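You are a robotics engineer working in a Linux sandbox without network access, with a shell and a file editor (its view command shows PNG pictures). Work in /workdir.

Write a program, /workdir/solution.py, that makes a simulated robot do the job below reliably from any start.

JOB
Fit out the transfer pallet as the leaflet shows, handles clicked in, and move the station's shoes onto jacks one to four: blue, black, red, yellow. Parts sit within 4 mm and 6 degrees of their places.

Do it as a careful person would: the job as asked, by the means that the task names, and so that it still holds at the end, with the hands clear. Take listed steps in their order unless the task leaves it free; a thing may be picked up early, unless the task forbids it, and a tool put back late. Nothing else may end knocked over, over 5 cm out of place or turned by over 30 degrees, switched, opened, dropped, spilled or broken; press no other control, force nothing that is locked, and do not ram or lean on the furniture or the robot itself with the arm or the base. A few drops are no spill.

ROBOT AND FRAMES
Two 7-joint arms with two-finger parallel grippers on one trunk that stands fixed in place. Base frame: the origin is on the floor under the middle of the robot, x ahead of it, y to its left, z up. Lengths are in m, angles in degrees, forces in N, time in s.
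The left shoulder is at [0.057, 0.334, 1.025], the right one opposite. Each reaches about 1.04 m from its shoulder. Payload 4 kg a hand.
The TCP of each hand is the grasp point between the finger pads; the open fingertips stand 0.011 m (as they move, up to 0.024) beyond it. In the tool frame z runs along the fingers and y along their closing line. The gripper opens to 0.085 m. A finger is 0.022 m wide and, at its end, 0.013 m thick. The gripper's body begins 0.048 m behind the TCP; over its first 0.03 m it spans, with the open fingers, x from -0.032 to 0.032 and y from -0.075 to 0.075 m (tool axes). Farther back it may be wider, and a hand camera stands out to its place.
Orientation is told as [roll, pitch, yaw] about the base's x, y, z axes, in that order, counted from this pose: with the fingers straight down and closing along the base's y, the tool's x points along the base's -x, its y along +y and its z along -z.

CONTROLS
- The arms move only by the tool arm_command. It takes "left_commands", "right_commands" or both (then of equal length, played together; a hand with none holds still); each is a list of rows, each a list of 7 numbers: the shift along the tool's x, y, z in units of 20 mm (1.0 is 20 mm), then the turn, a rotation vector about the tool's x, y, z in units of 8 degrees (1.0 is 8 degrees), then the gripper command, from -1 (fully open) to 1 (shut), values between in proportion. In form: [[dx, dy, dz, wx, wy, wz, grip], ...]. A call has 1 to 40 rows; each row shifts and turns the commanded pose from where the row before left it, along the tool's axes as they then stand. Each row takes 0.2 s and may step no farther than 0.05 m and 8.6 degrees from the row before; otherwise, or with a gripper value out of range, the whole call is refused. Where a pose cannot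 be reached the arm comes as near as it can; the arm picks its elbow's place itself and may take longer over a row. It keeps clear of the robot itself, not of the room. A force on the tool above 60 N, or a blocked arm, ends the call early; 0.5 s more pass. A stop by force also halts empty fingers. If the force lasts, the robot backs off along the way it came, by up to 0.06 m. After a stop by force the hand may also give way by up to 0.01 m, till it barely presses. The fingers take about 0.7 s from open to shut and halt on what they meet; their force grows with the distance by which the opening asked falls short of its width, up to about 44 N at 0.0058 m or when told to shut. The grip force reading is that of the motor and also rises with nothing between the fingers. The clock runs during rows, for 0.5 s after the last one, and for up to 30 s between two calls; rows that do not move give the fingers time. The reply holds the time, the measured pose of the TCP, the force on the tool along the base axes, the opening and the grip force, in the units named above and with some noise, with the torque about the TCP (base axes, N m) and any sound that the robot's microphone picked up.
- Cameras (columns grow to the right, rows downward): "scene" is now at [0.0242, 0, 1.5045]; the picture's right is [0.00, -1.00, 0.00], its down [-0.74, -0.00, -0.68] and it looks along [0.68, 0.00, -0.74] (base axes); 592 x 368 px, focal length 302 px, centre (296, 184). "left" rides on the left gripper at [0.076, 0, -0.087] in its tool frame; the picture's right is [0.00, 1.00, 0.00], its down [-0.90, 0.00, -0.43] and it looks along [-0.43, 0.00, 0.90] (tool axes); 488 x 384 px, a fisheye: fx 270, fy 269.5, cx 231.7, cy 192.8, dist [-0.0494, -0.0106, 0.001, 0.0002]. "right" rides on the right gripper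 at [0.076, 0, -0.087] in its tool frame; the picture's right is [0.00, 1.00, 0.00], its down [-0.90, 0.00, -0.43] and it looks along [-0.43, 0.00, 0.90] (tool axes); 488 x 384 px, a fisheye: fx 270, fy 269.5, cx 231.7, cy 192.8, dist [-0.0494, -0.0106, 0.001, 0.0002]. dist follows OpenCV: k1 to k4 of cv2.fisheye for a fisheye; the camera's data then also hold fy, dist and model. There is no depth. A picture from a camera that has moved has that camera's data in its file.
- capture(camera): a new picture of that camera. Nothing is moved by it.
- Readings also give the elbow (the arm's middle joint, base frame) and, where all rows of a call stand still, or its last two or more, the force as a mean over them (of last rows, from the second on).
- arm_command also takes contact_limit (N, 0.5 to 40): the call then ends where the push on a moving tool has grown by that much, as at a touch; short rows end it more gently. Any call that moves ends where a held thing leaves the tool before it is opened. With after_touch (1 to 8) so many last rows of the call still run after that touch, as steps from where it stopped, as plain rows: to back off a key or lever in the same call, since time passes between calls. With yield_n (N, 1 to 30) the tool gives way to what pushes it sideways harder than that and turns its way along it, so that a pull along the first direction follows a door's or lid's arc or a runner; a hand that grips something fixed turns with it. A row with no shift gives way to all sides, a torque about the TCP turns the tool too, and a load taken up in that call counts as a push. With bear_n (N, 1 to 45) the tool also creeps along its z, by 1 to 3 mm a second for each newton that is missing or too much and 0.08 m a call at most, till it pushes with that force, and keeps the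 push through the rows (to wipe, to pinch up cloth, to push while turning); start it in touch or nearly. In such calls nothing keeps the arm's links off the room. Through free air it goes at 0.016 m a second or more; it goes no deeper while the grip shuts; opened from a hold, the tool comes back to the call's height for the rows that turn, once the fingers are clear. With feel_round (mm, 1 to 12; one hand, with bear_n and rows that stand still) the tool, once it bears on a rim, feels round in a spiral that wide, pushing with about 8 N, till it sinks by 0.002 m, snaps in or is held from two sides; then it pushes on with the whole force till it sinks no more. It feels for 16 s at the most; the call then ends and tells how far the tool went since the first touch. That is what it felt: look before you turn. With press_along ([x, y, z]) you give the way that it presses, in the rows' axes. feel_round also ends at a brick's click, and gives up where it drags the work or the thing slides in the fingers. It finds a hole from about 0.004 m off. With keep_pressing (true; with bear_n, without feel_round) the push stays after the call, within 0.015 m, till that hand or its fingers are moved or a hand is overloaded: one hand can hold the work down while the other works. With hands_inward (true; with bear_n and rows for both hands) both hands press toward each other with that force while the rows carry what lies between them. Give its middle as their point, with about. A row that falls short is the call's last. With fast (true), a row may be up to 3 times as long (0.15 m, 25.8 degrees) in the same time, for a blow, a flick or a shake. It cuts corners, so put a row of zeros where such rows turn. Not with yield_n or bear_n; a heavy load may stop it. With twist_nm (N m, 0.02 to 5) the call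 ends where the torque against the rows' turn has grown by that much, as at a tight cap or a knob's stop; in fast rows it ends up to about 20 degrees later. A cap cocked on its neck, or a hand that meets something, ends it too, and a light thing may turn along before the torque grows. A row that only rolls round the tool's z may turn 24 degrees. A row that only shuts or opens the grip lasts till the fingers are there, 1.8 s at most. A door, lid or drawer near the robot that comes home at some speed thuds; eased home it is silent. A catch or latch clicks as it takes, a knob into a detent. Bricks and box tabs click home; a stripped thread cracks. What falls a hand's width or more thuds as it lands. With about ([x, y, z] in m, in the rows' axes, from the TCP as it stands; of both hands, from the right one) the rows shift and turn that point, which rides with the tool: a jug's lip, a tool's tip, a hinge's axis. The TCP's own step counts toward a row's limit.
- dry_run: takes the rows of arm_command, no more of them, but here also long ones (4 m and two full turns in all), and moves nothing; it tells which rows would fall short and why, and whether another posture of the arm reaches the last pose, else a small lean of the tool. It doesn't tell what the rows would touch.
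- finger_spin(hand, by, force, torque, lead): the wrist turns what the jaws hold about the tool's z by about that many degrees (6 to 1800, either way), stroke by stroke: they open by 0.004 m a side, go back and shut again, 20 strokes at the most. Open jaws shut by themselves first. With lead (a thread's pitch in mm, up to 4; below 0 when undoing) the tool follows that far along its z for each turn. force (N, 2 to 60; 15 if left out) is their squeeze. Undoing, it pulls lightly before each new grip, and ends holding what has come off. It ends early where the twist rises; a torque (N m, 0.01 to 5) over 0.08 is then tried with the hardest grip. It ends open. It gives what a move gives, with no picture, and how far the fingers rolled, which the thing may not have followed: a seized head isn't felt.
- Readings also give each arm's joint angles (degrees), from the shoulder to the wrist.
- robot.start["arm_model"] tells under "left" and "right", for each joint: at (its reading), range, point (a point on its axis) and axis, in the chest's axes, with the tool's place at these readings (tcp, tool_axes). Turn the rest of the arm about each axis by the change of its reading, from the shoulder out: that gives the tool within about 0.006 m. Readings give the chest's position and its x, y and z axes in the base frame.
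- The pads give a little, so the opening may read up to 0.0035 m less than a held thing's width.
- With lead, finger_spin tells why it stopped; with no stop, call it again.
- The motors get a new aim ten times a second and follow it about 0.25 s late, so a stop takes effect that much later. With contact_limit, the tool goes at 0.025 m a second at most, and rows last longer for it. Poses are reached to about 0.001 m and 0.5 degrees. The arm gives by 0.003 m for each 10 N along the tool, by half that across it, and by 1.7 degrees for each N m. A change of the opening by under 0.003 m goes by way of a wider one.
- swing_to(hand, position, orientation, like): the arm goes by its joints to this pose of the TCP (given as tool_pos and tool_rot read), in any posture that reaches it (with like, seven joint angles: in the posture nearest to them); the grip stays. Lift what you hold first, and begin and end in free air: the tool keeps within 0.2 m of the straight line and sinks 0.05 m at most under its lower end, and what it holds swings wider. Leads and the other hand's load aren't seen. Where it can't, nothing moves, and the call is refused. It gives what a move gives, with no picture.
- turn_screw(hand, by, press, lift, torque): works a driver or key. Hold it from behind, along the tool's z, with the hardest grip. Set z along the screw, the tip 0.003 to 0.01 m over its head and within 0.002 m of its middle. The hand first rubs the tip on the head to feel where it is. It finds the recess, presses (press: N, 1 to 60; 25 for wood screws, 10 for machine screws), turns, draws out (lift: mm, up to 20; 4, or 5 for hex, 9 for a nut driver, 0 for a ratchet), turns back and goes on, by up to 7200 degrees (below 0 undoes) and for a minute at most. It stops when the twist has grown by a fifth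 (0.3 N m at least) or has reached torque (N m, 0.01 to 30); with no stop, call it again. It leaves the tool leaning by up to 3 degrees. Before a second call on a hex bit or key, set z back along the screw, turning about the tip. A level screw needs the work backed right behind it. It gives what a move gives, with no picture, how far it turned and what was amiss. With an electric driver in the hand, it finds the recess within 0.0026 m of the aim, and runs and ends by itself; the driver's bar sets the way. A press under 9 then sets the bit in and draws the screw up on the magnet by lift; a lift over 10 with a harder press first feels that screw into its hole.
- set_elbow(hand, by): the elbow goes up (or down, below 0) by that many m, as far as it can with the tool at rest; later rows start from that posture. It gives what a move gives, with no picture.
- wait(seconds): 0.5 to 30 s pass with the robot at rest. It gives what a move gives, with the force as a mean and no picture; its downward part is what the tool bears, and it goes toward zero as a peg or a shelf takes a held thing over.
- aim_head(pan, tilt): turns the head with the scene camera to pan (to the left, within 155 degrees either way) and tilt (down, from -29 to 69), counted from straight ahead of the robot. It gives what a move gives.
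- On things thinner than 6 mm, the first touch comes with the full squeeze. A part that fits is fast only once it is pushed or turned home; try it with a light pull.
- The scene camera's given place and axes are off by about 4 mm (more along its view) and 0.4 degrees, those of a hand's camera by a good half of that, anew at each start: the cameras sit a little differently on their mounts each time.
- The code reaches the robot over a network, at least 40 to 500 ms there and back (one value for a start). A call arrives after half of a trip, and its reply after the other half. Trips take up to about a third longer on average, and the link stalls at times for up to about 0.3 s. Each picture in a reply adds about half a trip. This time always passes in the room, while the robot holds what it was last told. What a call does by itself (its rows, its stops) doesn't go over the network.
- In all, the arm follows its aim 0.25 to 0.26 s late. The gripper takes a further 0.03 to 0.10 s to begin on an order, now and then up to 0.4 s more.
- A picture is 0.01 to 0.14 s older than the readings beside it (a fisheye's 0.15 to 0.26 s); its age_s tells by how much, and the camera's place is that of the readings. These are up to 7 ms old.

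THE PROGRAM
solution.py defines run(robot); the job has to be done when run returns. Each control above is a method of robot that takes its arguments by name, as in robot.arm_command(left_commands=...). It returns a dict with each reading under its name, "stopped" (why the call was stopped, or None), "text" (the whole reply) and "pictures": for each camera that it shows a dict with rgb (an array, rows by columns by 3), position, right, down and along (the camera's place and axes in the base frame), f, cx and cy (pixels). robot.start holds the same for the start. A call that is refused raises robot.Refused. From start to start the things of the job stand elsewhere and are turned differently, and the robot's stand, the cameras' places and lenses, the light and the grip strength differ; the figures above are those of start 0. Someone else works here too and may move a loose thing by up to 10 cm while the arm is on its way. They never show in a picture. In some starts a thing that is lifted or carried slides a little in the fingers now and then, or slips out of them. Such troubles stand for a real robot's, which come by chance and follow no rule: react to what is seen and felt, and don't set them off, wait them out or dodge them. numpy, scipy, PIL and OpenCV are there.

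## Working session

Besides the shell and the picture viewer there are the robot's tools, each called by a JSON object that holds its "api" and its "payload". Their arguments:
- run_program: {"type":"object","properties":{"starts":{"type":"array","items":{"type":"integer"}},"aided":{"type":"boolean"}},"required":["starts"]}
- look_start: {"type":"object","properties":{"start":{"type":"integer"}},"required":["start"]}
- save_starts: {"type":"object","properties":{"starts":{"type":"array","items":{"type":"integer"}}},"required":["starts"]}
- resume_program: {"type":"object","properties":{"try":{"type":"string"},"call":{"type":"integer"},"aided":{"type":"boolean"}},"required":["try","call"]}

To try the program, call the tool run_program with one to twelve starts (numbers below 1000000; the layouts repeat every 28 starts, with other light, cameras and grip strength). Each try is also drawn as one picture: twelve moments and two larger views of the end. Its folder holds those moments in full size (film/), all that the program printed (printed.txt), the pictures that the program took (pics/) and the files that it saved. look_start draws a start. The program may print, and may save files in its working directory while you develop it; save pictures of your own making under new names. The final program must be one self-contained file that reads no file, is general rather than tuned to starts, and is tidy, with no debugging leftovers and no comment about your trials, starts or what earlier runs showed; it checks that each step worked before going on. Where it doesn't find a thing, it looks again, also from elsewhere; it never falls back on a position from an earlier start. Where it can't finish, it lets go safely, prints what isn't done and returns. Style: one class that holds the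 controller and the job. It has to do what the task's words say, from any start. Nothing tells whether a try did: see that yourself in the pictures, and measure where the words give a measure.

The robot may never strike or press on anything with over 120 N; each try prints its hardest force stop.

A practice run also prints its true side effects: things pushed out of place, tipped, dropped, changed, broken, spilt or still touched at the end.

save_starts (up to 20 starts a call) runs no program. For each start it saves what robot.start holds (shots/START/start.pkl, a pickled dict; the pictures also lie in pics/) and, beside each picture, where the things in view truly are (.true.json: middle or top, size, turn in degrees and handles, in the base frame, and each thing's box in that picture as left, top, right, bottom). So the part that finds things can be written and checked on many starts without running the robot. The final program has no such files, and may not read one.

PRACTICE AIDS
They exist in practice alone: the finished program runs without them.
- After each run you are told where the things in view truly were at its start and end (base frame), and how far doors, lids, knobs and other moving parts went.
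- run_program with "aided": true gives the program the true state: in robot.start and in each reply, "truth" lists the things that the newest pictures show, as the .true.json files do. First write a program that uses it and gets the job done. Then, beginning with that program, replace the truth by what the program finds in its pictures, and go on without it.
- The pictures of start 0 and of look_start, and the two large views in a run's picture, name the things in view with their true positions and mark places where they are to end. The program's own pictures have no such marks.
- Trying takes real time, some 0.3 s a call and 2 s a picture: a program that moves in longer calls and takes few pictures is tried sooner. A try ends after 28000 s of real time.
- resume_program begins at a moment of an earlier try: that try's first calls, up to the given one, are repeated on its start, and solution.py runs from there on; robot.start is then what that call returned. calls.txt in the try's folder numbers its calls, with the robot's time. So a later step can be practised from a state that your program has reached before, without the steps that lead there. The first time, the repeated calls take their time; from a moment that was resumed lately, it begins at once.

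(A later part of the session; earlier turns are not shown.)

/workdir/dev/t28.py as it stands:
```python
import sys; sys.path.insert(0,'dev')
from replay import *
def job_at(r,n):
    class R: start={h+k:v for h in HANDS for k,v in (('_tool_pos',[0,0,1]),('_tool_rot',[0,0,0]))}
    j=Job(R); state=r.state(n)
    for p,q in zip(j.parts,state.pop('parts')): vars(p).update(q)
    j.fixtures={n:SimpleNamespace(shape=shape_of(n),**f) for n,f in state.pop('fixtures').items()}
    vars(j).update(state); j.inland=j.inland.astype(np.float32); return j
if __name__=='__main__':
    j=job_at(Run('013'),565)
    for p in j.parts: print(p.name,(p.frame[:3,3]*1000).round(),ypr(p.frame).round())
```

View /workdir/view/a.png

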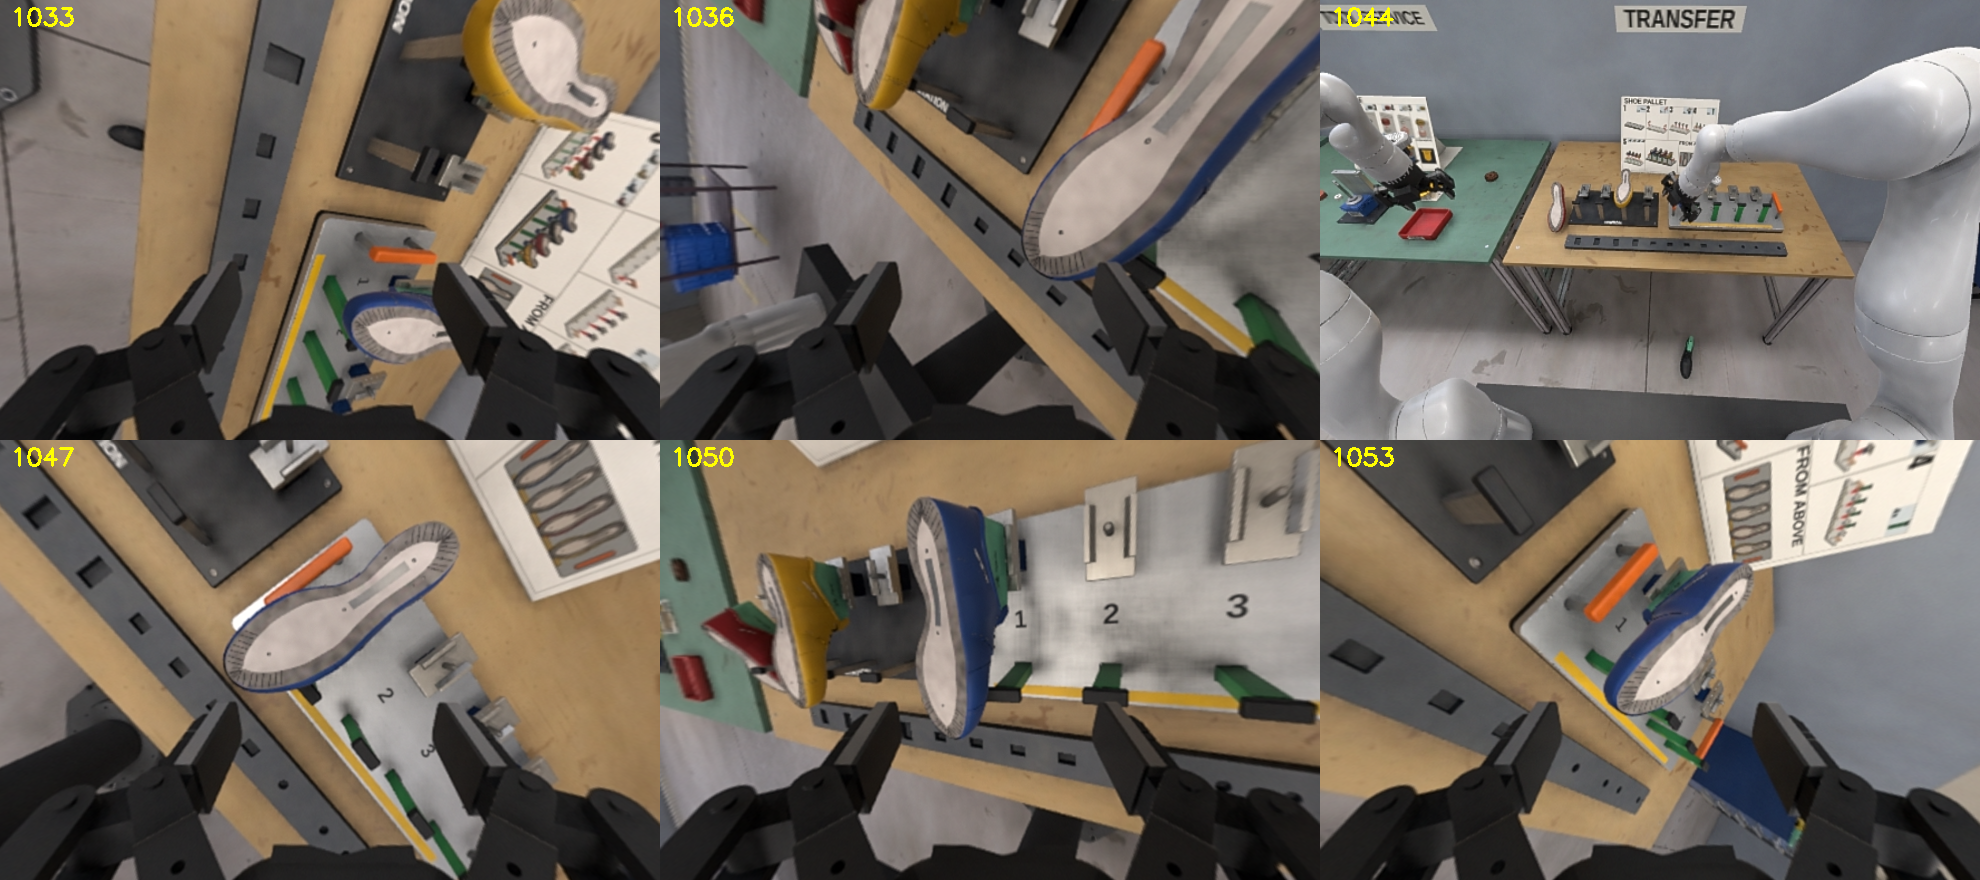

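```bash
cd /workdir/dev; cat ed.py; cat worlds.py; cat common.py | head -40; rm -rf src_018; cp -r ../src src_018
```

```text
def sub(s,a,b,n=1):
    assert s.count(a)>=1,a
    assert n==0 or s.count(a)==n,(s.count(a),a)
    return s.replace(a,b)
def between(s,a,b,new):
    i=s.index(a); k=s.index(b,i) if b else len(s)
    return s[:i]+new+s[k:]
class F:
    def __init__(f,name):
        import glob; f.p=glob.glob('/workdir/src/%s*'%name)[0] if name[0].isdigit() else '/workdir/dev/'+name; f.s=open(f.p).read()
    def sub(f,a,b,n=1): f.s=sub(f.s,a,b,n); open(f.p,'w').write(f.s); return f
    def between(f,a,b,new): f.s=between(f.s,a,b,new); open(f.p,'w').write(f.s); return f
from t28 import *
import json
def truth(s):
    T={}
    for f in glob.glob('/workdir/shots/%d/pics/*.true.json'%s):
        for t in json.load(open(f))['things']: T[(t['name'],tuple(t['centre']))]=t
    return list(T.values())
def truth_world(s):
    class R: start={h+k:v for h in HANDS for k,v in (('_tool_pos',[0,0,1]),('_tool_rot',[0,0,0]))}
    j=Job(R); T=truth(s); y0=-0.245+0.05*{0:1,2:-2,4:1,5:-1,9:1,17:1,19:-1,20:2,22:-2,23:-1,24:1,26:-2,27:2}.get(s,0)
    j.bench=0.74; j.fixtures={n:SimpleNamespace(shape=shape_of(n),frame=pose(p)) for n,p in dict(pallet=(0.76,y0,0.764),station=(0.76,y0+0.43,0.746),rack=(0.593,y0+0.197,0.758),leaflet=(0.96,y0+0.15,0.74)).items()}
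    j.inland=np.minimum.reduce([PLAN[...,0]-0.49,1.23-PLAN[...,0],PLAN[...,1]-y0+0.405,y0+0.8-PLAN[...,1]])
    rng=np.random.default_rng(s); shoes=[t for t in T if 'shoe' in t['name']]; names=list(rng.permutation(['blue','black','yellow']))
    shoes.sort(key=lambda t:(t['tilt']==0,-t['centre'][1])); names=['red']+names if shoes[0]['tilt'] else list(rng.permutation(SHOE_ORDER))
    def put(name,R,c):
        p=next(p for p in j.parts if p.name==name and p.frame is None); f=pose(c,R)@pose(-p.shape.middle)
        low=carry(f,p.shape.vertices)[:,2].min()
        p.frame=shifted(f,UP*max(0,0.74-low))
    for n,t in zip(names,shoes):
        R=turn('ZYX',t['yaw']+180,5,t['tilt']*(1 if t['centre'][2]>0.764 else -1)) if t['tilt']>60 else turn('ZY',t['yaw']+180,-t['tilt'])
        put(n,R,np.array(t['centre']))
    for t in T:
        for k in ('handle','post','rest'):
            if k in t['name']: put(k,turn('z',t['yaw']+90),np.array(t['centre']))
    return j
def desc(hand,tool):
    z=tool[:3,2]; return 'tilt %.0f az %.0f str %.1f'%(np.degrees(np.arccos(-z[2])),np.degrees(np.arctan2(z[1],z[0])),strain(hand,tool))
def gdesc(g): return 'at %s z %s w %.0f o %.0f'%((carry(g.frame,(0,0,fingertip(g.width)))*1000).round(),g.frame[:3,2].round(1),g.width*1000,g.opening*1000)
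def dry(j,verbose=False,steps=60):
    out=[]
    for _ in range(steps):
        T=time.time()
        held=[p for p in j.parts if p.hand]
        if held:
            p=held[0]; goals,clear=p.errand; p.moves+=0.5; plan=j.plan(p,goals if p.moves<MOST_MOVES else [],clear_of=clear)
            if not np.isfinite(plan.cost): out.append('%s ABANDON'%p.name); p.hand=None; p.frame=p.last; p.moves=99; continue
            if plan.taking:
                if verbose: print('      hand-over cost %.1f'%plan.cost,gdesc(plan.taking),'|',desc(p.hand,plan.target@inverse(p.hold)),'|',desc(OTHER[p.hand],plan.target@plan.taking.frame),'%.1fs'%(time.time()-T))
                p.hand=OTHER[p.hand]; p.grip=plan.taking.frame; p.hold=inverse(plan.taking.frame); p.width=plan.taking.width; p.frame=plan.target; out.append('H')
            else:
                if verbose: print('      put on',plan.target.base,plan.target.frame[:3,3],'cost %.1f'%plan.cost,desc(p.hand,plan.target.frame@inverse(p.hold)),'rel %.0f'%(plan.release*1000),'%.1fs'%(time.time()-T))
                if p.kind=='shoe': out.append('(%.0f%s)'%(carry(p.grip,(0,0,0.01))[0]*1000,'s'*bool(abs(p.grip[1,1])<0.995)))
                p.hand=None; p.frame=plan.target.frame; p.clicked=plan.target.base=='pallet'; out.append({'pallet':'.','station':'S',None:'B'}[plan.target.base])
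        elif pairs:=j.next_pairs():
            p,plan=j.choose(pairs); p.moves+=1
            if not np.isfinite(plan.cost): out.append(' %s NOPLAN'%p.name); p.moves=99; continue
            if verbose: print(p.name,p.frame[:3,3],plan.hand,'cost %.1f'%plan.cost,gdesc(plan.grip),desc(plan.hand,p.frame@plan.grip.frame),'%.1fs'%(time.time()-T))
            p.last=p.frame; p.hand=plan.hand; p.grip=plan.grip.frame; p.hold=inverse(plan.grip.frame); p.width=plan.grip.width; out.append(' %s%s%.0f'%({'blue':'Bl','black':'Bk','red':'R','yellow':'Y'}.get(p.name,p.name[0]),plan.hand[0],plan.cost))
        else: break
    return ''.join(out)
if __name__=='__main__':
    for s in sys.argv[1:]:
        if s!='v': T=time.time(); print(s,dry(truth_world(int(s)),'v' in sys.argv),'%.0fs'%(time.time()-T),flush=True)
import sys,glob,pickle,os,json,time
def text(f):
    s=open(f).read()
    if '@@SHOE@@' in s: s=s.replace('@@SHOE@@',open('/workdir/dev/shoe_table.txt').read().rstrip())
    return s
def srcs(*names):
    g=sys._getframe(1).f_globals
    src='\n'.join(text(f) for f in sorted(glob.glob('/workdir/src/*.py')) if not names or any(n in f for n in names))
    open('/tmp/all.py','w').write(src); exec(compile(src,'/tmp/all.py','exec'),g)
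    exec(compile(open('/workdir/dev/draw.py').read(),'draw.py','exec'),g)
def load(f): return pickle.load(open(f,'rb'))
```

```bash
cd /workdir && wc -l src/* && cat src/10_geometry.py src/20_models.py
```

```text
   202 src/10_geometry.py
   143 src/20_models.py
   291 src/30_vision.py
   112 src/35_find.py
   109 src/40_arm.py
   154 src/45_grips.py
   263 src/50_job.py
   614 src/55_job.py
  1888 total
"""Fits out the shoe transfer pallet: handles, jack posts, toe rests, then the four shoes.

Every thing has a small mesh. It is found by colour in the hand cameras' pictures and placed exactly by
fitting the mesh's edges. A part goes to its place in one hand, or from hand to hand where one arm
cannot do both ends of the move. Poses are 4 x 4 matrices in metres; meshes are drawn in millimetres.
"""
from contextlib import suppress
from functools import lru_cache
from itertools import product
from types import SimpleNamespace

import cv2
import numpy as np
from scipy.ndimage import gaussian_filter, maximum_filter, minimum_filter1d
from scipy.spatial import cKDTree
from scipy.spatial.transform import Rotation

MM = 0.001
UP = np.array([0.0, 0.0, 1.0])


# ---------------------------------------------------------------- poses

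def pose(position=(0, 0, 0), rotation=np.eye(3)):
    """One pose or, like most of the helpers below, a whole array of them."""
    matrix = np.zeros(np.broadcast_shapes(np.shape(position)[:-1], np.shape(rotation)[:-2]) + (4, 4))
    matrix[..., :3, :3], matrix[..., :3, 3], matrix[..., 3, 3] = rotation, position, 1
    return matrix


def turn(axes, *degrees):
    angles = np.stack(np.broadcast_arrays(*degrees), axis=-1)
    return Rotation.from_euler(axes, angles.reshape(-1, len(axes)), degrees=True).as_matrix().reshape(*angles.shape[:-1], 3, 3)


def spin(vector):
    return Rotation.from_rotvec(vector).as_matrix()


def spin_of(rotation):
    return Rotation.from_matrix(rotation).as_rotvec()


def inverse(frame):
    return pose(-(frame[..., None, :3, 3] @ frame[..., :3, :3])[..., 0, :], frame[..., :3, :3].swapaxes(-1, -2))


def carry(frame, points):
    origin = frame[..., :3, 3].reshape(*frame.shape[:-2], *[1] * (np.ndim(points) - 1), 3)
    return np.asarray(points) @ frame[..., :3, :3].swapaxes(-1, -2) + origin


def shifted(frame, by):
    return pose(frame[..., :3, 3] + by, frame[..., :3, :3])


def backed(tool, distance):
    return shifted(tool, -distance * tool[..., :3, 2])


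def unit(vectors):
    return vectors / (np.linalg.norm(vectors, axis=-1, keepdims=True) + 1e-12)


def apart(a, b):
    """Distance (m) and angle (degrees) between two poses."""
    return np.linalg.norm(a[:3, 3] - b[:3, 3]), np.degrees(np.linalg.norm(spin_of(a[:3, :3].T @ b[:3, :3])))


def heading(frame):
    return np.degrees(np.arctan2(frame[1, 0], frame[0, 0]))


def pointing(tilt, azimuth=0.0, twist=0.0):
    """Tool axes tilted from straight down toward the azimuth; with no twist the camera is on top."""
    return turn('ZY', azimuth, -tilt) @ np.diag([1.0, -1.0, -1.0]) @ turn('z', twist)


def directions(count):
    """Unit vectors spread evenly over the sphere, from straight up to straight down."""
    z, around = np.linspace(1, -1, count), np.arange(count) * np.pi * (3 - 5 ** 0.5)
    return np.c_[np.sqrt(1 - z * z) * np.cos(around), np.sqrt(1 - z * z) * np.sin(around), z]


WAYS = directions(150)
ATTITUDES = turn('ZYZ', np.arange(0, 360, 15)[:, None], -np.degrees(np.arccos(WAYS[:, 2])),
                 -np.degrees(np.arctan2(WAYS[:, 1], WAYS[:, 0]))).reshape(-1, 3, 3)


# ---------------------------------------------------------------- meshes

PAINTS = ('wood', 'room', 'red', 'orange', 'yellow', 'green', 'mint', 'blue', 'black', 'slate', 'steel', 'grey', 'white',
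          'navy', 'leather', 'paper', 'mirror')


def loft(rings, paint, ends=None):
    """Closed solid through rings of points; paint is one colour or one for each patch between the rings."""
    rings = np.asarray(rings, float)
    count, around = rings.shape[:2]
    paint = np.broadcast_to(paint, (count - 1, around))
    faces = []
    for i, k in product(range(count - 1), range(around)):
        a, b, c, d = rings[i, k], rings[i, (k + 1) % around], rings[i + 1, (k + 1) % around], rings[i + 1, k]
        faces += [((a, b, c), paint[i, k]), ((a, c, d), paint[i, k])]
    for k in range(around):
        faces.append(((rings[0].mean(0), rings[0, (k + 1) % around], rings[0, k]), ends or paint[0, k]))
        faces.append(((rings[-1].mean(0), rings[-1, k], rings[-1, (k + 1) % around]), ends or paint[-1, k]))
    outward = sum(np.linalg.det(corners) for corners, _ in faces) > 0
    return [(corners if outward else corners[::-1], colour) for corners, colour in faces]


def rectangle(length, width, x=0.0, y=0.0):
    return np.array([(-1, -1), (1, -1), (1, 1), (-1, 1)]) * (length / 2, width / 2) + (x, y)


def circle(diameter, x=0.0, y=0.0):
    angles = np.arange(12) * np.pi / 6
    return np.c_[np.cos(angles), np.sin(angles)] * diameter * 0.508 + (x, y)


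def level(outline, z):
    return np.c_[outline, np.full(len(outline), z)]


def prism(outline, bottom, top, paint, ends=None):
    return loft([level(outline, bottom), level(outline, top)], paint, ends)


def pillow(length, width, bottom, top, radius, paint):
    """A box with rounded edges."""
    core = np.repeat(rectangle(length - 2 * radius, width - 2 * radius), 3, axis=0)
    outward = turn('z', np.add.outer((180, 270, 0, 90), (0, 45, 90)).ravel())[:, :2, 0] * np.tile((1, 1.04, 1), 4)[:, None]
    profile = [(0.0, 0.0), (0.735, 0.265), (1.0, 1.0)]
    return loft([level(core + out * radius * outward, bottom + up * radius) for out, up in profile]
                + [level(core + out * radius * outward, top - up * radius) for out, up in profile[::-1]], paint)


def mark(outline, z, paint):
    """A flat patch that faces up."""
    ring = level(outline, z)
    return [((ring.mean(0), ring[k - 1], ring[k]), paint) for k in range(len(ring))]


def mesh(*solids, grain=4.0):
    """Triangles, points along their edges and points spread over the surface, all in metres."""
    faces = [face for solid in solids for face in solid]
    corners = np.array([face[0] for face in faces])
    normals = np.cross(corners[:, 1] - corners[:, 0], corners[:, 2] - corners[:, 0])
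    areas = np.linalg.norm(normals, axis=1) / 2
    real = areas > 1e-3
    corners, normals, areas = corners[real], unit(normals[real]), areas[real]
    paints = np.array([PAINTS.index(face[1]) for face in faces])[real]
    shared = {}
    for face, k in product(range(len(corners)), range(3)):
        ends = sorted(tuple(end) for end in corners[face, [k - 1, k]].round(3))
        shared.setdefault(tuple(ends), []).append(face)
    points, tangents, sides, sharp = [], [], [], []
    for (a, b), pair in shared.items():
        first, second = pair[0], pair[-1]
        facing = normals[first] @ normals[second]
        marked = first == second or paints[first] != paints[second] or facing < 0.6
        if marked or facing < 0.99999:
            step = np.subtract(b, a)
            count = max(1, round(np.linalg.norm(step) / (0.6 * grain)))
            points += [a + step * (i + 0.5) / count for i in range(count)]
            tangents += [unit(step)] * count
            sides += [(first, second)] * count
            sharp += [marked] * count
    chance = np.random.default_rng(0)
    owner = np.searchsorted(np.cumsum(areas), np.arange(0.5, areas.sum() / grain ** 2) * grain ** 2)
    skin = np.einsum('nk,nkd->nd', chance.dirichlet((1, 1, 1), len(owner)), corners[owner])
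    vertices = np.unique(corners.reshape(-1, 3).round(3), axis=0)
    inside = cKDTree(np.array(points)[sharp]).query(skin)[0] > 0.5 * grain
    groups = [np.flatnonzero(inside & (paints[owner] == paint)) for paint in np.unique(paints[owner[inside]])]
    probes = np.concatenate([group[thinned(skin[group], max(10, 220 * len(group) // inside.sum()))] for group in groups])
    shown = [np.maximum(normals[owner[probes]] @ way, 0) * ~hidden(way, skin[probes] * MM, corners * MM) for way in WAYS]
    return SimpleNamespace(
        corners=corners * MM, normals=normals, paints=paints, vertices=vertices * MM,
        middle=(vertices.min(0) + vertices.max(0)) / 2 * MM, radius=np.linalg.norm(np.ptp(vertices, axis=0)) / 2 * MM,
        edge=np.array(points) * MM, warp=np.zeros((len(points), 3)), tangents=np.array(tangents), sides=np.array(sides), sharp=np.array(sharp),
        grain=grain, skin=np.r_[skin, vertices] * MM, probes=(skin[probes] * MM).astype(np.float32), probe_paints=paints[owner[probes]],
        shown=np.array(shown, np.float32) / np.sum(shown, axis=1).mean())


def thinned(points, count):
    """Indices of so many points that lie far from one another."""
    chosen, distance = [0], np.full(len(points), np.inf)
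    for _ in range(min(count, len(points)) - 1):
        distance = np.minimum(distance, np.linalg.norm(points - points[chosen[-1]], axis=1))
        chosen.append(distance.argmax())
    return np.array(chosen)


def hidden(eye, points, corners, slack=0.0012):
    """Which points lie behind a triangle as seen from the eye."""
    a, b, c = (corners - eye).transpose(1, 0, 2)
    volume = np.einsum('ij,ij->i', a, np.cross(b, c))
    a, b, c, volume = (value[volume < 0] for value in (a, b, c, volume))
    rays = points - eye
    rays = rays - slack * unit(rays)
    u, v, w = (rays @ (np.cross(p, q) / volume[:, None]).T for p, q in ((b, c), (c, a), (a, b)))
    return ((u > 0) & (v > 0) & (w > 0) & (u + v + w > 1)).any(axis=1)

# ---------------------------------------------------------------- the things

BENCH_HEIGHT = 0.74                     # m; nominal, until it has been measured
BAYS = (132, 44, -44, -132)             # y of jacks one to four on the pallet and on the station
POST_X, REST_X, HANDLE_Y, LEG_X = 58, -58, 197, 40
PALLET_HEIGHT, RACK_HEIGHT, STATION_HEIGHT = 24, 18, 6
SOCKET_DEPTH, STATION_SINK, PLATE_TOP = 14, 10.5, 49
SHOE_ORDER = ('blue', 'black', 'red', 'yellow')

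# A lasted shoe, sole up, from toe to heel, with its origin at the thimble's mouth. For each section: x, then
# (y, z) of the insole's edge, the feather edge, the widest place, the flank, the collar and the top's edge on
# one side, and y of the same six on the other side.
SHOE_SECTIONS = np.array([
@@SHOE@@])


def shoe_solids(colour):
    rings = []
    for x, *rest in SHOE_SECTIONS:
        outer, heights, inner = rest[:12:2], rest[1:12:2], rest[12:]
        ring = list(zip(inner[::-1], heights[::-1])) + list(zip(outer, heights))
        rings.append([(x, y, z) for y, z in ring])
    crown = ['mint' if x > -47 else colour for x in SHOE_SECTIONS[:-1, 0]]
    sole = ['white' if -140 < x < 20 else 'grey' for x in SHOE_SECTIONS[:-1, 0]]
    paint = [[top, colour, colour, colour, 'grey', middle, 'grey', colour, colour, colour, top, top]
             for top, middle in zip(crown, sole)]
    thimble = [(corners[::-1], black) for corners, black in mark(circle(7.5), -0.1, 'black')]
    return [loft(rings, paint), thimble]


def post_solids(x=0.0, y=0.0, z=0.0):
    """A jack post; the origin of each small part is the middle of its foot."""
    solids = [prism(rectangle(27.5, 17.5, x, y), z, z + 41, 'navy'), prism(rectangle(67.4, 35.2, x, y), z + 41, z + 48.6, 'mirror', 'steel'),
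              loft([level(circle(across, x, y), z + up) for across, up in ((6.5, 48.6), (6.5, 65.3), (3.2, 67.3))], 'mirror')]
    for side in (-1, 1):
        solids.append(loft([level(rectangle(41, 7.6, x, y + side * 13.7), z + 48.65),
                            level(rectangle(41, 3.8, x, y + side * 15.6), z + 55)], 'mirror', 'steel'))
    return solids


def rest_solids():
    return [prism(rectangle(11.3, 17.5), 0, 89, 'green'), pillow(12, 30, 89, 97, 2.3, 'slate')]


def handle_solids():
    return [pillow(96, 14, 46, 61, 3.5, 'orange')] + [prism(circle(10, x), 0, 46, 'slate') for x in (-LEG_X, LEG_X)]


def pallet_solids():
    """Its origin is the middle of its top."""
    holes = [rectangle(29, 20, POST_X, y) for y in BAYS] + [rectangle(13, 19, REST_X, y) for y in BAYS]
    holes += [circle(11, x, y) for x in (-LEG_X, LEG_X) for y in (-HANDLE_Y, HANDLE_Y)]
    slab = prism(rectangle(183.6, 430), -PALLET_HEIGHT, 0, 'paper', 'steel')
    return [slab, mark(rectangle(10.4, 340, -82.5), 0.05, 'yellow'), *(mark(hole, 0.05, 'slate') for hole in holes)]


def station_solids():
    """Its origin is on its plate, between the jacks and the toe rests."""
    solids = [prism(rectangle(178, 343, 7.5), -STATION_HEIGHT, 0, 'slate')]
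    for y in BAYS:
        solids += post_solids(POST_X, y, -STATION_SINK)
        solids += [prism(rectangle(11.3, 17.5, REST_X, y), 0, 89 - STATION_SINK, 'mirror'),
                   prism(rectangle(11, 29, REST_X, y), 89 - STATION_SINK, 96.5 - STATION_SINK, 'slate')]
    return solids


def rack_solids():
    """Its origin is the middle of its top."""
    return [prism(rectangle(50, 783), -RACK_HEIGHT, 0, 'slate')]


def leaflet_solids():
    """A tent card; its origin is the middle of its front foot."""
    return [loft([[(-6, y, 0), (148, y, 262), (250, y, 0)] for y in (-211, 211)], 'paper')]


@lru_cache(maxsize=None)
def shape_of(name):
    """The mesh of a part, of a fixture, or of a shoe by its paint."""
    if name in PAINTS:
        return mesh(*shoe_solids(name), grain=4.0)
    solids, grain = {'handle': (handle_solids, 3), 'post': (post_solids, 3), 'rest': (rest_solids, 3), 'pallet': (pallet_solids, 6),
                     'station': (station_solids, 5), 'rack': (rack_solids, 7), 'leaflet': (leaflet_solids, 11)}[name]
    return mesh(*solids(), grain=grain)


# ---------------------------------------------------------------- the hands

CAMERA = pose((0.076, 0.0, -0.087), turn('YZ', -25.5, 90))
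WIDEST = 0.085


def fingertip(width):
    """How far the fingertips stand beyond the TCP at an opening."""
    return (np.sqrt(57.1 ** 2 - (width / MM / 2 - 5) ** 2) - 32) * MM


@lru_cache(maxsize=None)
def hand_blocks(opening):
    """The hand at an opening (whole mm) as boxes in the tool frame: their frames and half sizes, pads first."""
    half, tip = opening / 2, fingertip(opening * MM) / MM
    joint = np.array([half + 7.8, tip - 44.7])
    knuckle, root, drive = joint + (17.9, -6.3), np.array([12.7, -76.7]), np.array([30.6, -83.2])
    swing = np.arctan2(37.6, 43.0) - np.arctan2(*(joint - root))
    elbow = drive + turn('z', np.degrees(swing))[:2, :2] @ (31.5, -3.8)
    bars = [((half + 3.5, tip - 34), (half + 3.5, tip - 3.5), 3.5, 11), ((half + 8.5, tip - 8), (half + 15, tip - 38), 4.5, 7.5),
            (joint, knuckle, 6, 8), (root, joint, 6.5, 19.5), (elbow, elbow + (6, 47), 7, 14), (drive, elbow, 7, 9)]
    blocks = []
    for (start, end, thick, wide), side in product(bars, (1, -1)):
        start, end = np.multiply(start, (side, 1)), np.multiply(end, (side, 1))
        lean = -np.degrees(np.arctan2(*(end - start)))
        blocks.append((pose(np.r_[0, (start + end) / 2] * MM, turn('x', lean)),
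                       (wide, thick, np.linalg.norm(end - start) / 2 + thick)))
    blocks += [(pose((0, 0, -0.075)), (30, 36, 16)), (pose((0, 0, -0.118)), (39, 41, 27)),
               (pose((0, 0, -0.240)), (47, 47, 95)), (pose((0.056, 0, -0.152)), (19, 48, 17)),
               (CAMERA @ pose((0, 0, -0.017)), (20, 20, 16)), (pose((0.052, 0, -0.116)), (22, 14, 12))]
    return np.array([frame for frame, _ in blocks]), np.array([size for _, size in blocks]) * MM


def boxes(frames, halves, paint):
    """The triangles of some boxes, and points spread over their faces."""
    cube = np.array([corners for corners, _ in prism(rectangle(2, 2), -1, 1, paint)])
    corners, skin = [], []
    for frame, half in zip(frames, halves):
        lattice = np.array(list(product(*(np.linspace(-1, 1, 2 + int(size / 0.009)) for size in half))))
        corners += [carry(frame, cube * half)]
        skin += [carry(frame, lattice[np.abs(lattice).max(axis=1) == 1] * half)]
    corners = np.concatenate(corners)
    return SimpleNamespace(corners=corners, paints=np.full(len(corners), PAINTS.index(paint)), skin=np.concatenate(skin))


@lru_cache(maxsize=None)
def hand_shape(opening):
    return boxes(*hand_blocks(opening), 'black')


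def limb(start, end):
    """A link of an arm as a shape and its pose."""
    along = unit(end - start)
    across = unit(np.cross(along, (1, 2, 3)))
    return (boxes([pose()], [(0.055, 0.055, np.linalg.norm(end - start) / 2 + 0.05)], 'paper'),
            pose((start + end) / 2, np.c_[across, np.cross(along, across), along]))
```

```bash
cd /workdir && cat src/30_vision.py
```

```text
# ---------------------------------------------------------------- pictures

WOOD = np.array([160.0, 130.0, 92.0])


def ramp(value, low, high):
    return np.clip((value - low) / (high - low), 0, 1)


def likenesses(image):
    """For each of the PAINTS, how much each pixel looks like it (0 to 255)."""
    hue, saturation, value = cv2.split(cv2.cvtColor(cv2.GaussianBlur(image, (0, 0), 0.7) / 255, cv2.COLOR_RGB2HSV))

    def near(centre, full, none):
        return ramp(np.abs((hue - centre + 180) % 360 - 180), none, full)

    lit, pale = ramp(value, 0.06, 0.14), ramp(saturation, 0.36, 0.24)
    dim = ramp(saturation * value, 0.13, 0.08)
    maps = {
        'wood': near(33, 8, 14) * ramp(saturation, 0.22, 0.32) * ramp(saturation, 0.72, 0.62) * ramp(value, 0.15, 0.28),
        'room': np.full_like(hue, 0.75),
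        'red': near(355, 12, 20) * ramp(saturation, 0.40, 0.55) * lit,
        'orange': near(17, 8, 13) * ramp(saturation - 0.2 * ramp(hue, 19, 27), 0.32, 0.45) * ramp(value, 0.12, 0.25),
        'yellow': near(43, 8, 13) * ramp(saturation, 0.56, 0.68) * lit,
        'green': near(120, 30, 50) * ramp(saturation, 0.20, 0.38) * lit,
        'mint': near(145, 30, 50) * ramp(saturation, 0.12, 0.24) * lit,
        'blue': near(222, 20, 35) * ramp(saturation, 0.28, 0.45) * ramp(value, 0.03, 0.08),
        'black': dim * ramp(value, 0.34, 0.20),
        'slate': dim * ramp(value, 0.52, 0.40),
        'steel': pale * ramp(value, 0.24, 0.42),
        'grey': pale * ramp(value, 0.14, 0.26),
        'white': pale * ramp(value, 0.24, 0.46)}
    maps['mirror'] = 0.55 + 0.45 * np.maximum(pale, dim)
    maps['paper'] = 1 - maps['wood']
    maps['navy'] = np.maximum(maps['blue'], maps['black'])
    maps['leather'] = np.max([maps[colour] for colour in SHOE_ORDER], axis=0)
    return np.array([(255 * maps[paint]).astype(np.uint8) for paint in PAINTS])


def woody(image):
    hue, saturation, value = cv2.split(cv2.cvtColor(image / 255, cv2.COLOR_RGB2HSV))
    return (np.abs(hue - 34) < 9) & (saturation > 0.28) & (saturation < 0.58) & (value > 0.25)


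def develop(picture, gain):
    """A picture without its lens's distortion, its colours balanced on the bench's wood where enough of that shows."""
    image = picture['rgb'].astype(np.float32)
    lens = np.array([[picture['f'], 0, picture['cx']], [0, picture.get('fy', picture['f']), picture['cy']], [0, 0, 1]])
    valid = np.ones(image.shape[:2], np.uint8)
    wood = woody(image)
    if wood.mean() > 0.04:
        gain = (WOOD / np.median(image[wood], axis=0)).astype(np.float32)
    if 'dist' in picture:
        flat = np.array([[lens[0, 0], 0, 330], [0, lens[0, 0], 225], [0, 0, 1]])
        maps = cv2.fisheye.initUndistortRectifyMap(lens, np.array(picture['dist'], float), np.eye(3), flat, (660, 440), cv2.CV_32FC1)
        image, valid, lens = cv2.remap(image, *maps, cv2.INTER_CUBIC), cv2.remap(valid, *maps, cv2.INTER_NEAREST), flat
        valid &= cv2.circle(np.zeros_like(valid), (330, 225), int(1.3 * flat[0, 0]), 1, -1)
    image = np.maximum(image, 0) * gain
    valid = cv2.erode(valid, np.ones((5, 5)), borderValue=0) > 0
    patches, labels, sizes, _ = cv2.connectedComponentsWithStats(cv2.erode(woody(image).astype(np.uint8), np.ones((3, 3))))
    bench = np.zeros(valid.shape, np.uint8)
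    large = np.isin(labels, [k for k in range(1, patches) if sizes[k, cv2.CC_STAT_AREA] > 150])
    if large.any():
        cv2.fillConvexPoly(bench, cv2.convexHull(cv2.findNonZero(large.astype(np.uint8))), 1)
    return SimpleNamespace(image=image, focal=lens[0, 0], centre=lens[:2, 2], valid=valid, gain=gain,
                           ground=1 - bench, colours=likenesses(image))


def pixels_of(view, local):
    return local[..., :2] / np.maximum(local[..., 2:], 0.002) * view.focal + view.centre.astype(local.dtype)


def project(view, points):
    """Pixels of base-frame points; the view's frame has x to the right, y down and z along the sight."""
    return pixels_of(view, carry(inverse(view.frame), points))


def cells_of(view, local):
    """Flat indices of the pixels that show points of the view's frame; those outside land on its invalid border."""
    rows, columns = view.valid.shape
    pixels = pixels_of(view, local) + 0.5
    return np.clip(pixels[..., 1], 0, rows - 1).astype(np.int32) * columns + np.clip(pixels[..., 0], 0, columns - 1).astype(np.int32)


def in_sight(view, points, slack=0.004):
    local = carry(inverse(view.frame), points)
    return (local[..., 2] > 0.01) & (local[..., 2] < view.depth.ravel()[cells_of(view, local)] + slack)


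def expect(view, things):
    """Draws the known things and the hands into a view: how far off they are and how well they explain each pixel."""
    placed = [(thing.shape, thing.frame) for thing in things if thing.frame is not None] + view.hands
    corners = np.concatenate([carry(inverse(view.frame) @ frame, shape.corners) for shape, frame in placed])
    paints = np.concatenate([shape.paints for shape, _ in placed])
    normals = np.cross(corners[:, 1] - corners[:, 0], corners[:, 2] - corners[:, 0])
    offsets = (normals * corners[:, 0]).sum(axis=1)
    outlines = (16 * pixels_of(view, corners)).astype(np.int32)
    drawn = np.flatnonzero((offsets < 0) & (corners[..., 2].min(axis=1) > 0.004) & (outlines.max(axis=1) > 0).all(axis=1)
                           & (outlines.min(axis=1) < 16 * np.array(view.valid.shape[::-1])).all(axis=1))
    face = np.full(view.valid.shape, len(corners), np.int32)
    for k in drawn[np.argsort(-corners[drawn, :, 2].max(axis=1))].tolist():
        cv2.fillConvexPoly(face, outlines[k], k, cv2.LINE_4, 4)
    planes = np.r_[normals / np.minimum(offsets, -1e-15)[:, None], [(0, 0, 0.1)]].astype(np.float32)
    across, down = ((np.arange(size, dtype=np.float32) - np.float32(middle)) / np.float32(view.focal)
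                    for size, middle in zip(face.shape[::-1], view.centre))
    nearness = planes[:, 0][face] * across + planes[:, 1][face] * down[:, None] + planes[:, 2][face]
    depth = np.maximum(1 / np.maximum(nearness, 0.1), np.r_[corners[..., 2].min(axis=1), 0].astype(np.float32)[face])
    view.depth = cv2.erode(np.where(view.valid, depth, np.float32(0)), np.ones((3, 3)))
    paint = np.where(face < len(corners), np.r_[paints, 0][face], view.ground)
    view.explained = np.take_along_axis(view.colours, paint[None], 0)[0]
    return view


# ---------------------------------------------------------------- finding a thing by its colours

def probed(view, shape, frames):
    """For each pose and probe of a mesh: how much it shows (1 in all for a whole view), how like its paint its pixel
    is, and how well that pixel is explained already."""
    eye = carry(inverse(frames), view.frame[:3, 3]) - shape.middle
    points = carry((inverse(view.frame) @ frames).astype(np.float32), shape.probes)
    cells = cells_of(view, points)
    weight = shape.shown[(eye @ WAYS.T).argmax(axis=1)] * ((points[..., 2] < view.depth.ravel()[cells] + 0.006) & (points[..., 2] > 0.01))
    return (weight, view.colours.ravel()[cells + shape.probe_paints * view.valid.size] / np.float32(255),
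            view.explained.ravel()[cells] / np.float32(255))


def evidence(views, shape, frames):
    """For each pose, how much better the mesh explains the pixels it covers than what is known does."""
    return sum((weight * (like - explained - 0.08)).sum(axis=1) for weight, like, explained in (probed(view, shape, frames) for view in views))


def resemblance(views, shape, frame, paints=PAINTS):
    """How like their paints the mesh's visible patches of these paints are, and how much of them shows."""
    weight, like, _ = np.concatenate([probed(view, shape, frame[None]) for view in views], axis=1)
    weight = weight * np.isin(shape.probe_paints, [PAINTS.index(paint) for paint in paints])
    return (weight * like).sum() / (weight.sum() + 0.002), weight.sum()


def climb(merit, starts, middle, errors, rounds=(60, 30, 16, 10, 6, 4, 3)):
    """Improves the best of many starting poses by trying ever smaller random changes; returns the best few."""
    chance = np.random.default_rng(len(starts))
    frames, merits = starts, merit(starts)
    for number, keep in enumerate(rounds):
        frames = frames[np.argsort(-merits)[:keep]]
        steps = chance.normal(size=(len(frames), 20 + 8 * number, 6)) * errors * 0.75 ** number
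        steps[:, 0] = 0
        centres = carry(frames, middle)[:, None]
        turns = spin(steps[..., 3:].reshape(-1, 3)).reshape(*steps.shape[:2], 3, 3)
        tried = pose(centres + steps[..., :3], turns) @ pose(-centres) @ frames[:, None]
        scores = merit(tried.reshape(-1, 4, 4)).reshape(steps.shape[:2])
        frames, merits = tried[np.arange(len(frames)), scores.argmax(axis=1)], scores.max(axis=1)
    return frames[np.argsort(-merits)]


def clusters(views, paints, grid, spread, count):
    """The places in a grid of points where most views show one of the paints and nothing known accounts for it."""
    votes, voters = np.zeros((2, *grid.shape[:3]), np.float32)
    for view in views:
        fresh = np.maximum(view.colours[[PAINTS.index(paint) for paint in paints]].max(axis=0).astype(np.float32) - view.explained, 0)
        local = carry(inverse(view.frame), grid)
        cells = cells_of(view, local)
        seen = (local[..., 2] > 0.02) & (local[..., 2] < view.depth.ravel()[cells])
        votes += seen * np.sqrt(cv2.blur(fresh / 255, (5, 5)).ravel()[cells].clip(0, 1))
        voters += seen
    density = gaussian_filter((votes / (voters + 0.7)) ** 4, spread, mode='nearest')
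    peaks = (density == maximum_filter(density, 5)) & (density > 0.002)
    return grid[peaks][np.argsort(-density[peaks])[:count]]


# ---------------------------------------------------------------- placing a thing by its edges

def sample(image, pixels):
    return cv2.remap(image, pixels.astype(np.float32), None, cv2.INTER_LINEAR, borderMode=cv2.BORDER_REPLICATE)


def edge_matches(view, shape, frame, reach):
    """Pairs the visible edges of a mesh with edges in the picture that lie within reach pixels across them."""
    eye = carry(inverse(frame), view.frame[:3, 3])
    facing = (np.einsum('ij,ij->i', shape.normals, eye - shape.corners[:, 0]) > 0)[shape.sides]
    index = np.flatnonzero((facing[:, 0] != facing[:, 1]) | (shape.sharp & facing[:, 0]))
    index = index[in_sight(view, carry(frame, shape.edge[index]))]
    index = index[~hidden(eye, shape.edge[index], shape.corners)]
    if not len(index):
        return None
    points, facing = carry(frame, shape.edge[index] + shape.warp[index]), facing[index]
    near = np.where(facing[:, 0], shape.sides[index, 0], shape.sides[index, 1])
    far = shape.sides[index].sum(axis=1) - near
    pixels = project(view, points)
    along = project(view, points + MM * shape.tangents[index] @ frame[:3, :3].T) - pixels
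    normals = unit(along[:, ::-1] * (1, -1))
    inward = project(view, points + 0.05 * (carry(frame, shape.corners[near].mean(axis=1)) - points)) - pixels
    normals *= -np.sign(np.einsum('ij,ij->i', normals, inward) + 1e-12)[:, None]
    offsets = np.arange(-reach - 2, reach + 2.1, 0.5)
    line = pixels[:, None] + offsets[:, None] * normals[:, None]
    profile = sum(sample(view.image, line + side * unit(along)[:, None]) for side in (-1, 0, 1)) / 3
    strength = np.linalg.norm(profile[:, 2:] - profile[:, :-2], axis=2)[:, 3:-3]
    inner, outer = np.zeros((2, *line.shape[:2]))
    for paint in set(shape.paints[near]) | set(shape.paints[far]):
        likeness = sample(view.colours[paint], line) / 255
        inner[shape.paints[near] == paint] = likeness[shape.paints[near] == paint]
        outer[shape.paints[far] == paint] = likeness[shape.paints[far] == paint]
    beyond = np.where((facing.all(axis=1) & (near != far))[:, None], outer[:, 8:], 1 - inner[:, 8:])
    likely = (0.1 + 0.9 * inner[:, :-8]) * (0.4 + 0.6 * beyond)
    offsets = offsets[4:-4]
    merit = np.sqrt(strength) * likely * np.exp(-0.5 * (offsets / (0.9 * reach)) ** 2)
    merit[:, 1:-1] *= (strength[:, 1:-1] >= strength[:, :-2]) & (strength[:, 1:-1] >= strength[:, 2:])
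    best, row = 1 + merit[:, 1:-1].argmax(axis=1), np.arange(len(index))
    before, peak, after = (strength[row, best + k] for k in (-1, 0, 1))
    miss = offsets[best] + np.clip(0.25 * (after - before) / (2 * peak - before - after + 1e-6), -0.25, 0.25)
    slope = np.stack([((project(view, points + 0.1 * MM * axis) - pixels) * normals).sum(axis=1) for axis in np.eye(3)], 1)
    scale = view.focal * MM / np.linalg.norm(points - view.frame[:3, 3], axis=1)
    return SimpleNamespace(index=index, points=points, slope=slope / (0.1 * MM), miss=miss, scale=scale,
                           weight=ramp(peak, 3, 14) * likely[row, best] * (merit[row, best] > 0),
                           length=np.minimum(np.linalg.norm(along, axis=1) / scale, 1))


def robust(found, reach):
    """Least-squares weights of edge matches. Far ones count less, and so do very close views, where the mesh's own errors show."""
    weight = found.weight * found.length / (1 + (found.miss / max(0.5, 0.35 * reach)) ** 2) ** 1.5
    return weight / (1 + (0.55 * found.scale) ** 4) ** 0.5


def nudged(frame, twist, axes):
    """The frame shifted along and turned about the given axes."""
    return axes @ pose(twist[:3], spin(twist[3:])) @ inverse(axes) @ frame


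def twist_rows(found, axes):
    local = found.slope @ axes[:3, :3]
    return np.c_[local, np.cross(carry(inverse(axes), found.points), local)]


def leeway(*values):
    """Expected errors: three shifts in mm and three turns in degrees."""
    return np.r_[np.multiply(values[:3], MM), np.radians(values[3:])]


def fit(views, shape, start, errors, axes=None, reaches=(8, 6, 4, 3, 2, 2)):
    """Moves a mesh onto its edges in the views. Returns the pose and the share of its edges that agree."""
    axes = pose(carry(start, shape.middle)) if axes is None else axes
    frame, twist, agreeing = start, np.zeros(6), 0.0
    for reach in reaches:
        matches = [found for found in (edge_matches(view, shape, frame, reach) for view in views) if found]
        if not matches:
            return frame, 0.0
        normal, gradient = np.diag(errors ** -2.0), -twist / errors ** 2
        for found in matches:
            rows, weight = twist_rows(found, shifted(axes, axes[:3, :3] @ twist[:3])), robust(found, reach)
            normal, gradient = normal + rows.T * weight @ rows, gradient + rows.T * weight @ found.miss
        twist = twist + np.linalg.solve(normal, gradient)
        frame = nudged(start, twist, axes)
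        agreeing = (sum((found.length * np.sqrt(found.weight) * (np.abs(found.miss) < 0.8 + 0.4 * found.scale)).sum() for found in matches)
                    / (5 + sum(found.length.sum() for found in matches)))
    return frame, agreeing


def as_seen(view, shape, frame):
    """The mesh with its edges drawn onto those that a picture shows at a known pose, which takes out the mesh's own errors."""
    found, warp = edge_matches(view, shape, frame, 4), shape.warp.copy()
    if found:
        warp[found.index] = found.slope @ frame[:3, :3] * ((found.weight > 0.02) * found.miss / (found.slope ** 2).sum(axis=1))[:, None]
    return SimpleNamespace(**{**vars(shape), 'warp': warp})


def edge_shift(view, shape, before, after):
    """By how many pixels a mesh's visible edges move across themselves from one pose to another."""
    found = edge_matches(view, shape, after, 2)
    return np.abs((found.slope * (found.points - carry(before @ inverse(after), found.points))).sum(axis=1) * found.weight).max() if found else 0.0


def calibrate(views, shape, start):
    """Fits a level mesh and the mounting of the cameras together. Returns the mesh's pose and each camera's error."""
    cameras = sorted({view.camera for view in views})
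    errors = np.r_[leeway(30, 30, 10, 0.02, 0.02, 5), np.tile(leeway(3, 3, 5, 0.3, 0.3, 0.3), len(cameras)),
                   np.tile(leeway(0.4, 0.4, 0.4, 0.06, 0.06, 0.06), len(views))]
    axes, state = pose(start[:3, 3]), np.zeros(len(errors))
    blocks = np.arange(len(errors)).reshape(-1, 6)
    for reach in (14, 10, 7, 5, 3, 2, 2, 2):
        normal, gradient = np.diag(errors ** -2.0), -state / errors ** 2
        for view, own in zip(views, blocks[1 + len(cameras):]):
            mount, trial = blocks[1 + cameras.index(view.camera)], SimpleNamespace(**vars(view))
            trial.frame = nudged(view.frame, state[mount] + state[own], view.frame)
            found = edge_matches(trial, shape, nudged(start, state[:6], axes), reach)
            if found:
                rows, weight = np.zeros((len(found.miss), len(errors))), robust(found, reach)
                rows[:, :6] = twist_rows(found, axes)
                rows[:, mount] = rows[:, own] = -twist_rows(found, trial.frame)
                normal, gradient = normal + rows.T * weight @ rows, gradient + rows.T * weight @ found.miss
        state = state + np.linalg.solve(normal, gradient)
    return nudged(start, state[:6], axes), {camera: pose(state[own[:3]], spin(state[own[3:]])) for camera, own in zip(cameras, blocks[1:])}
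```

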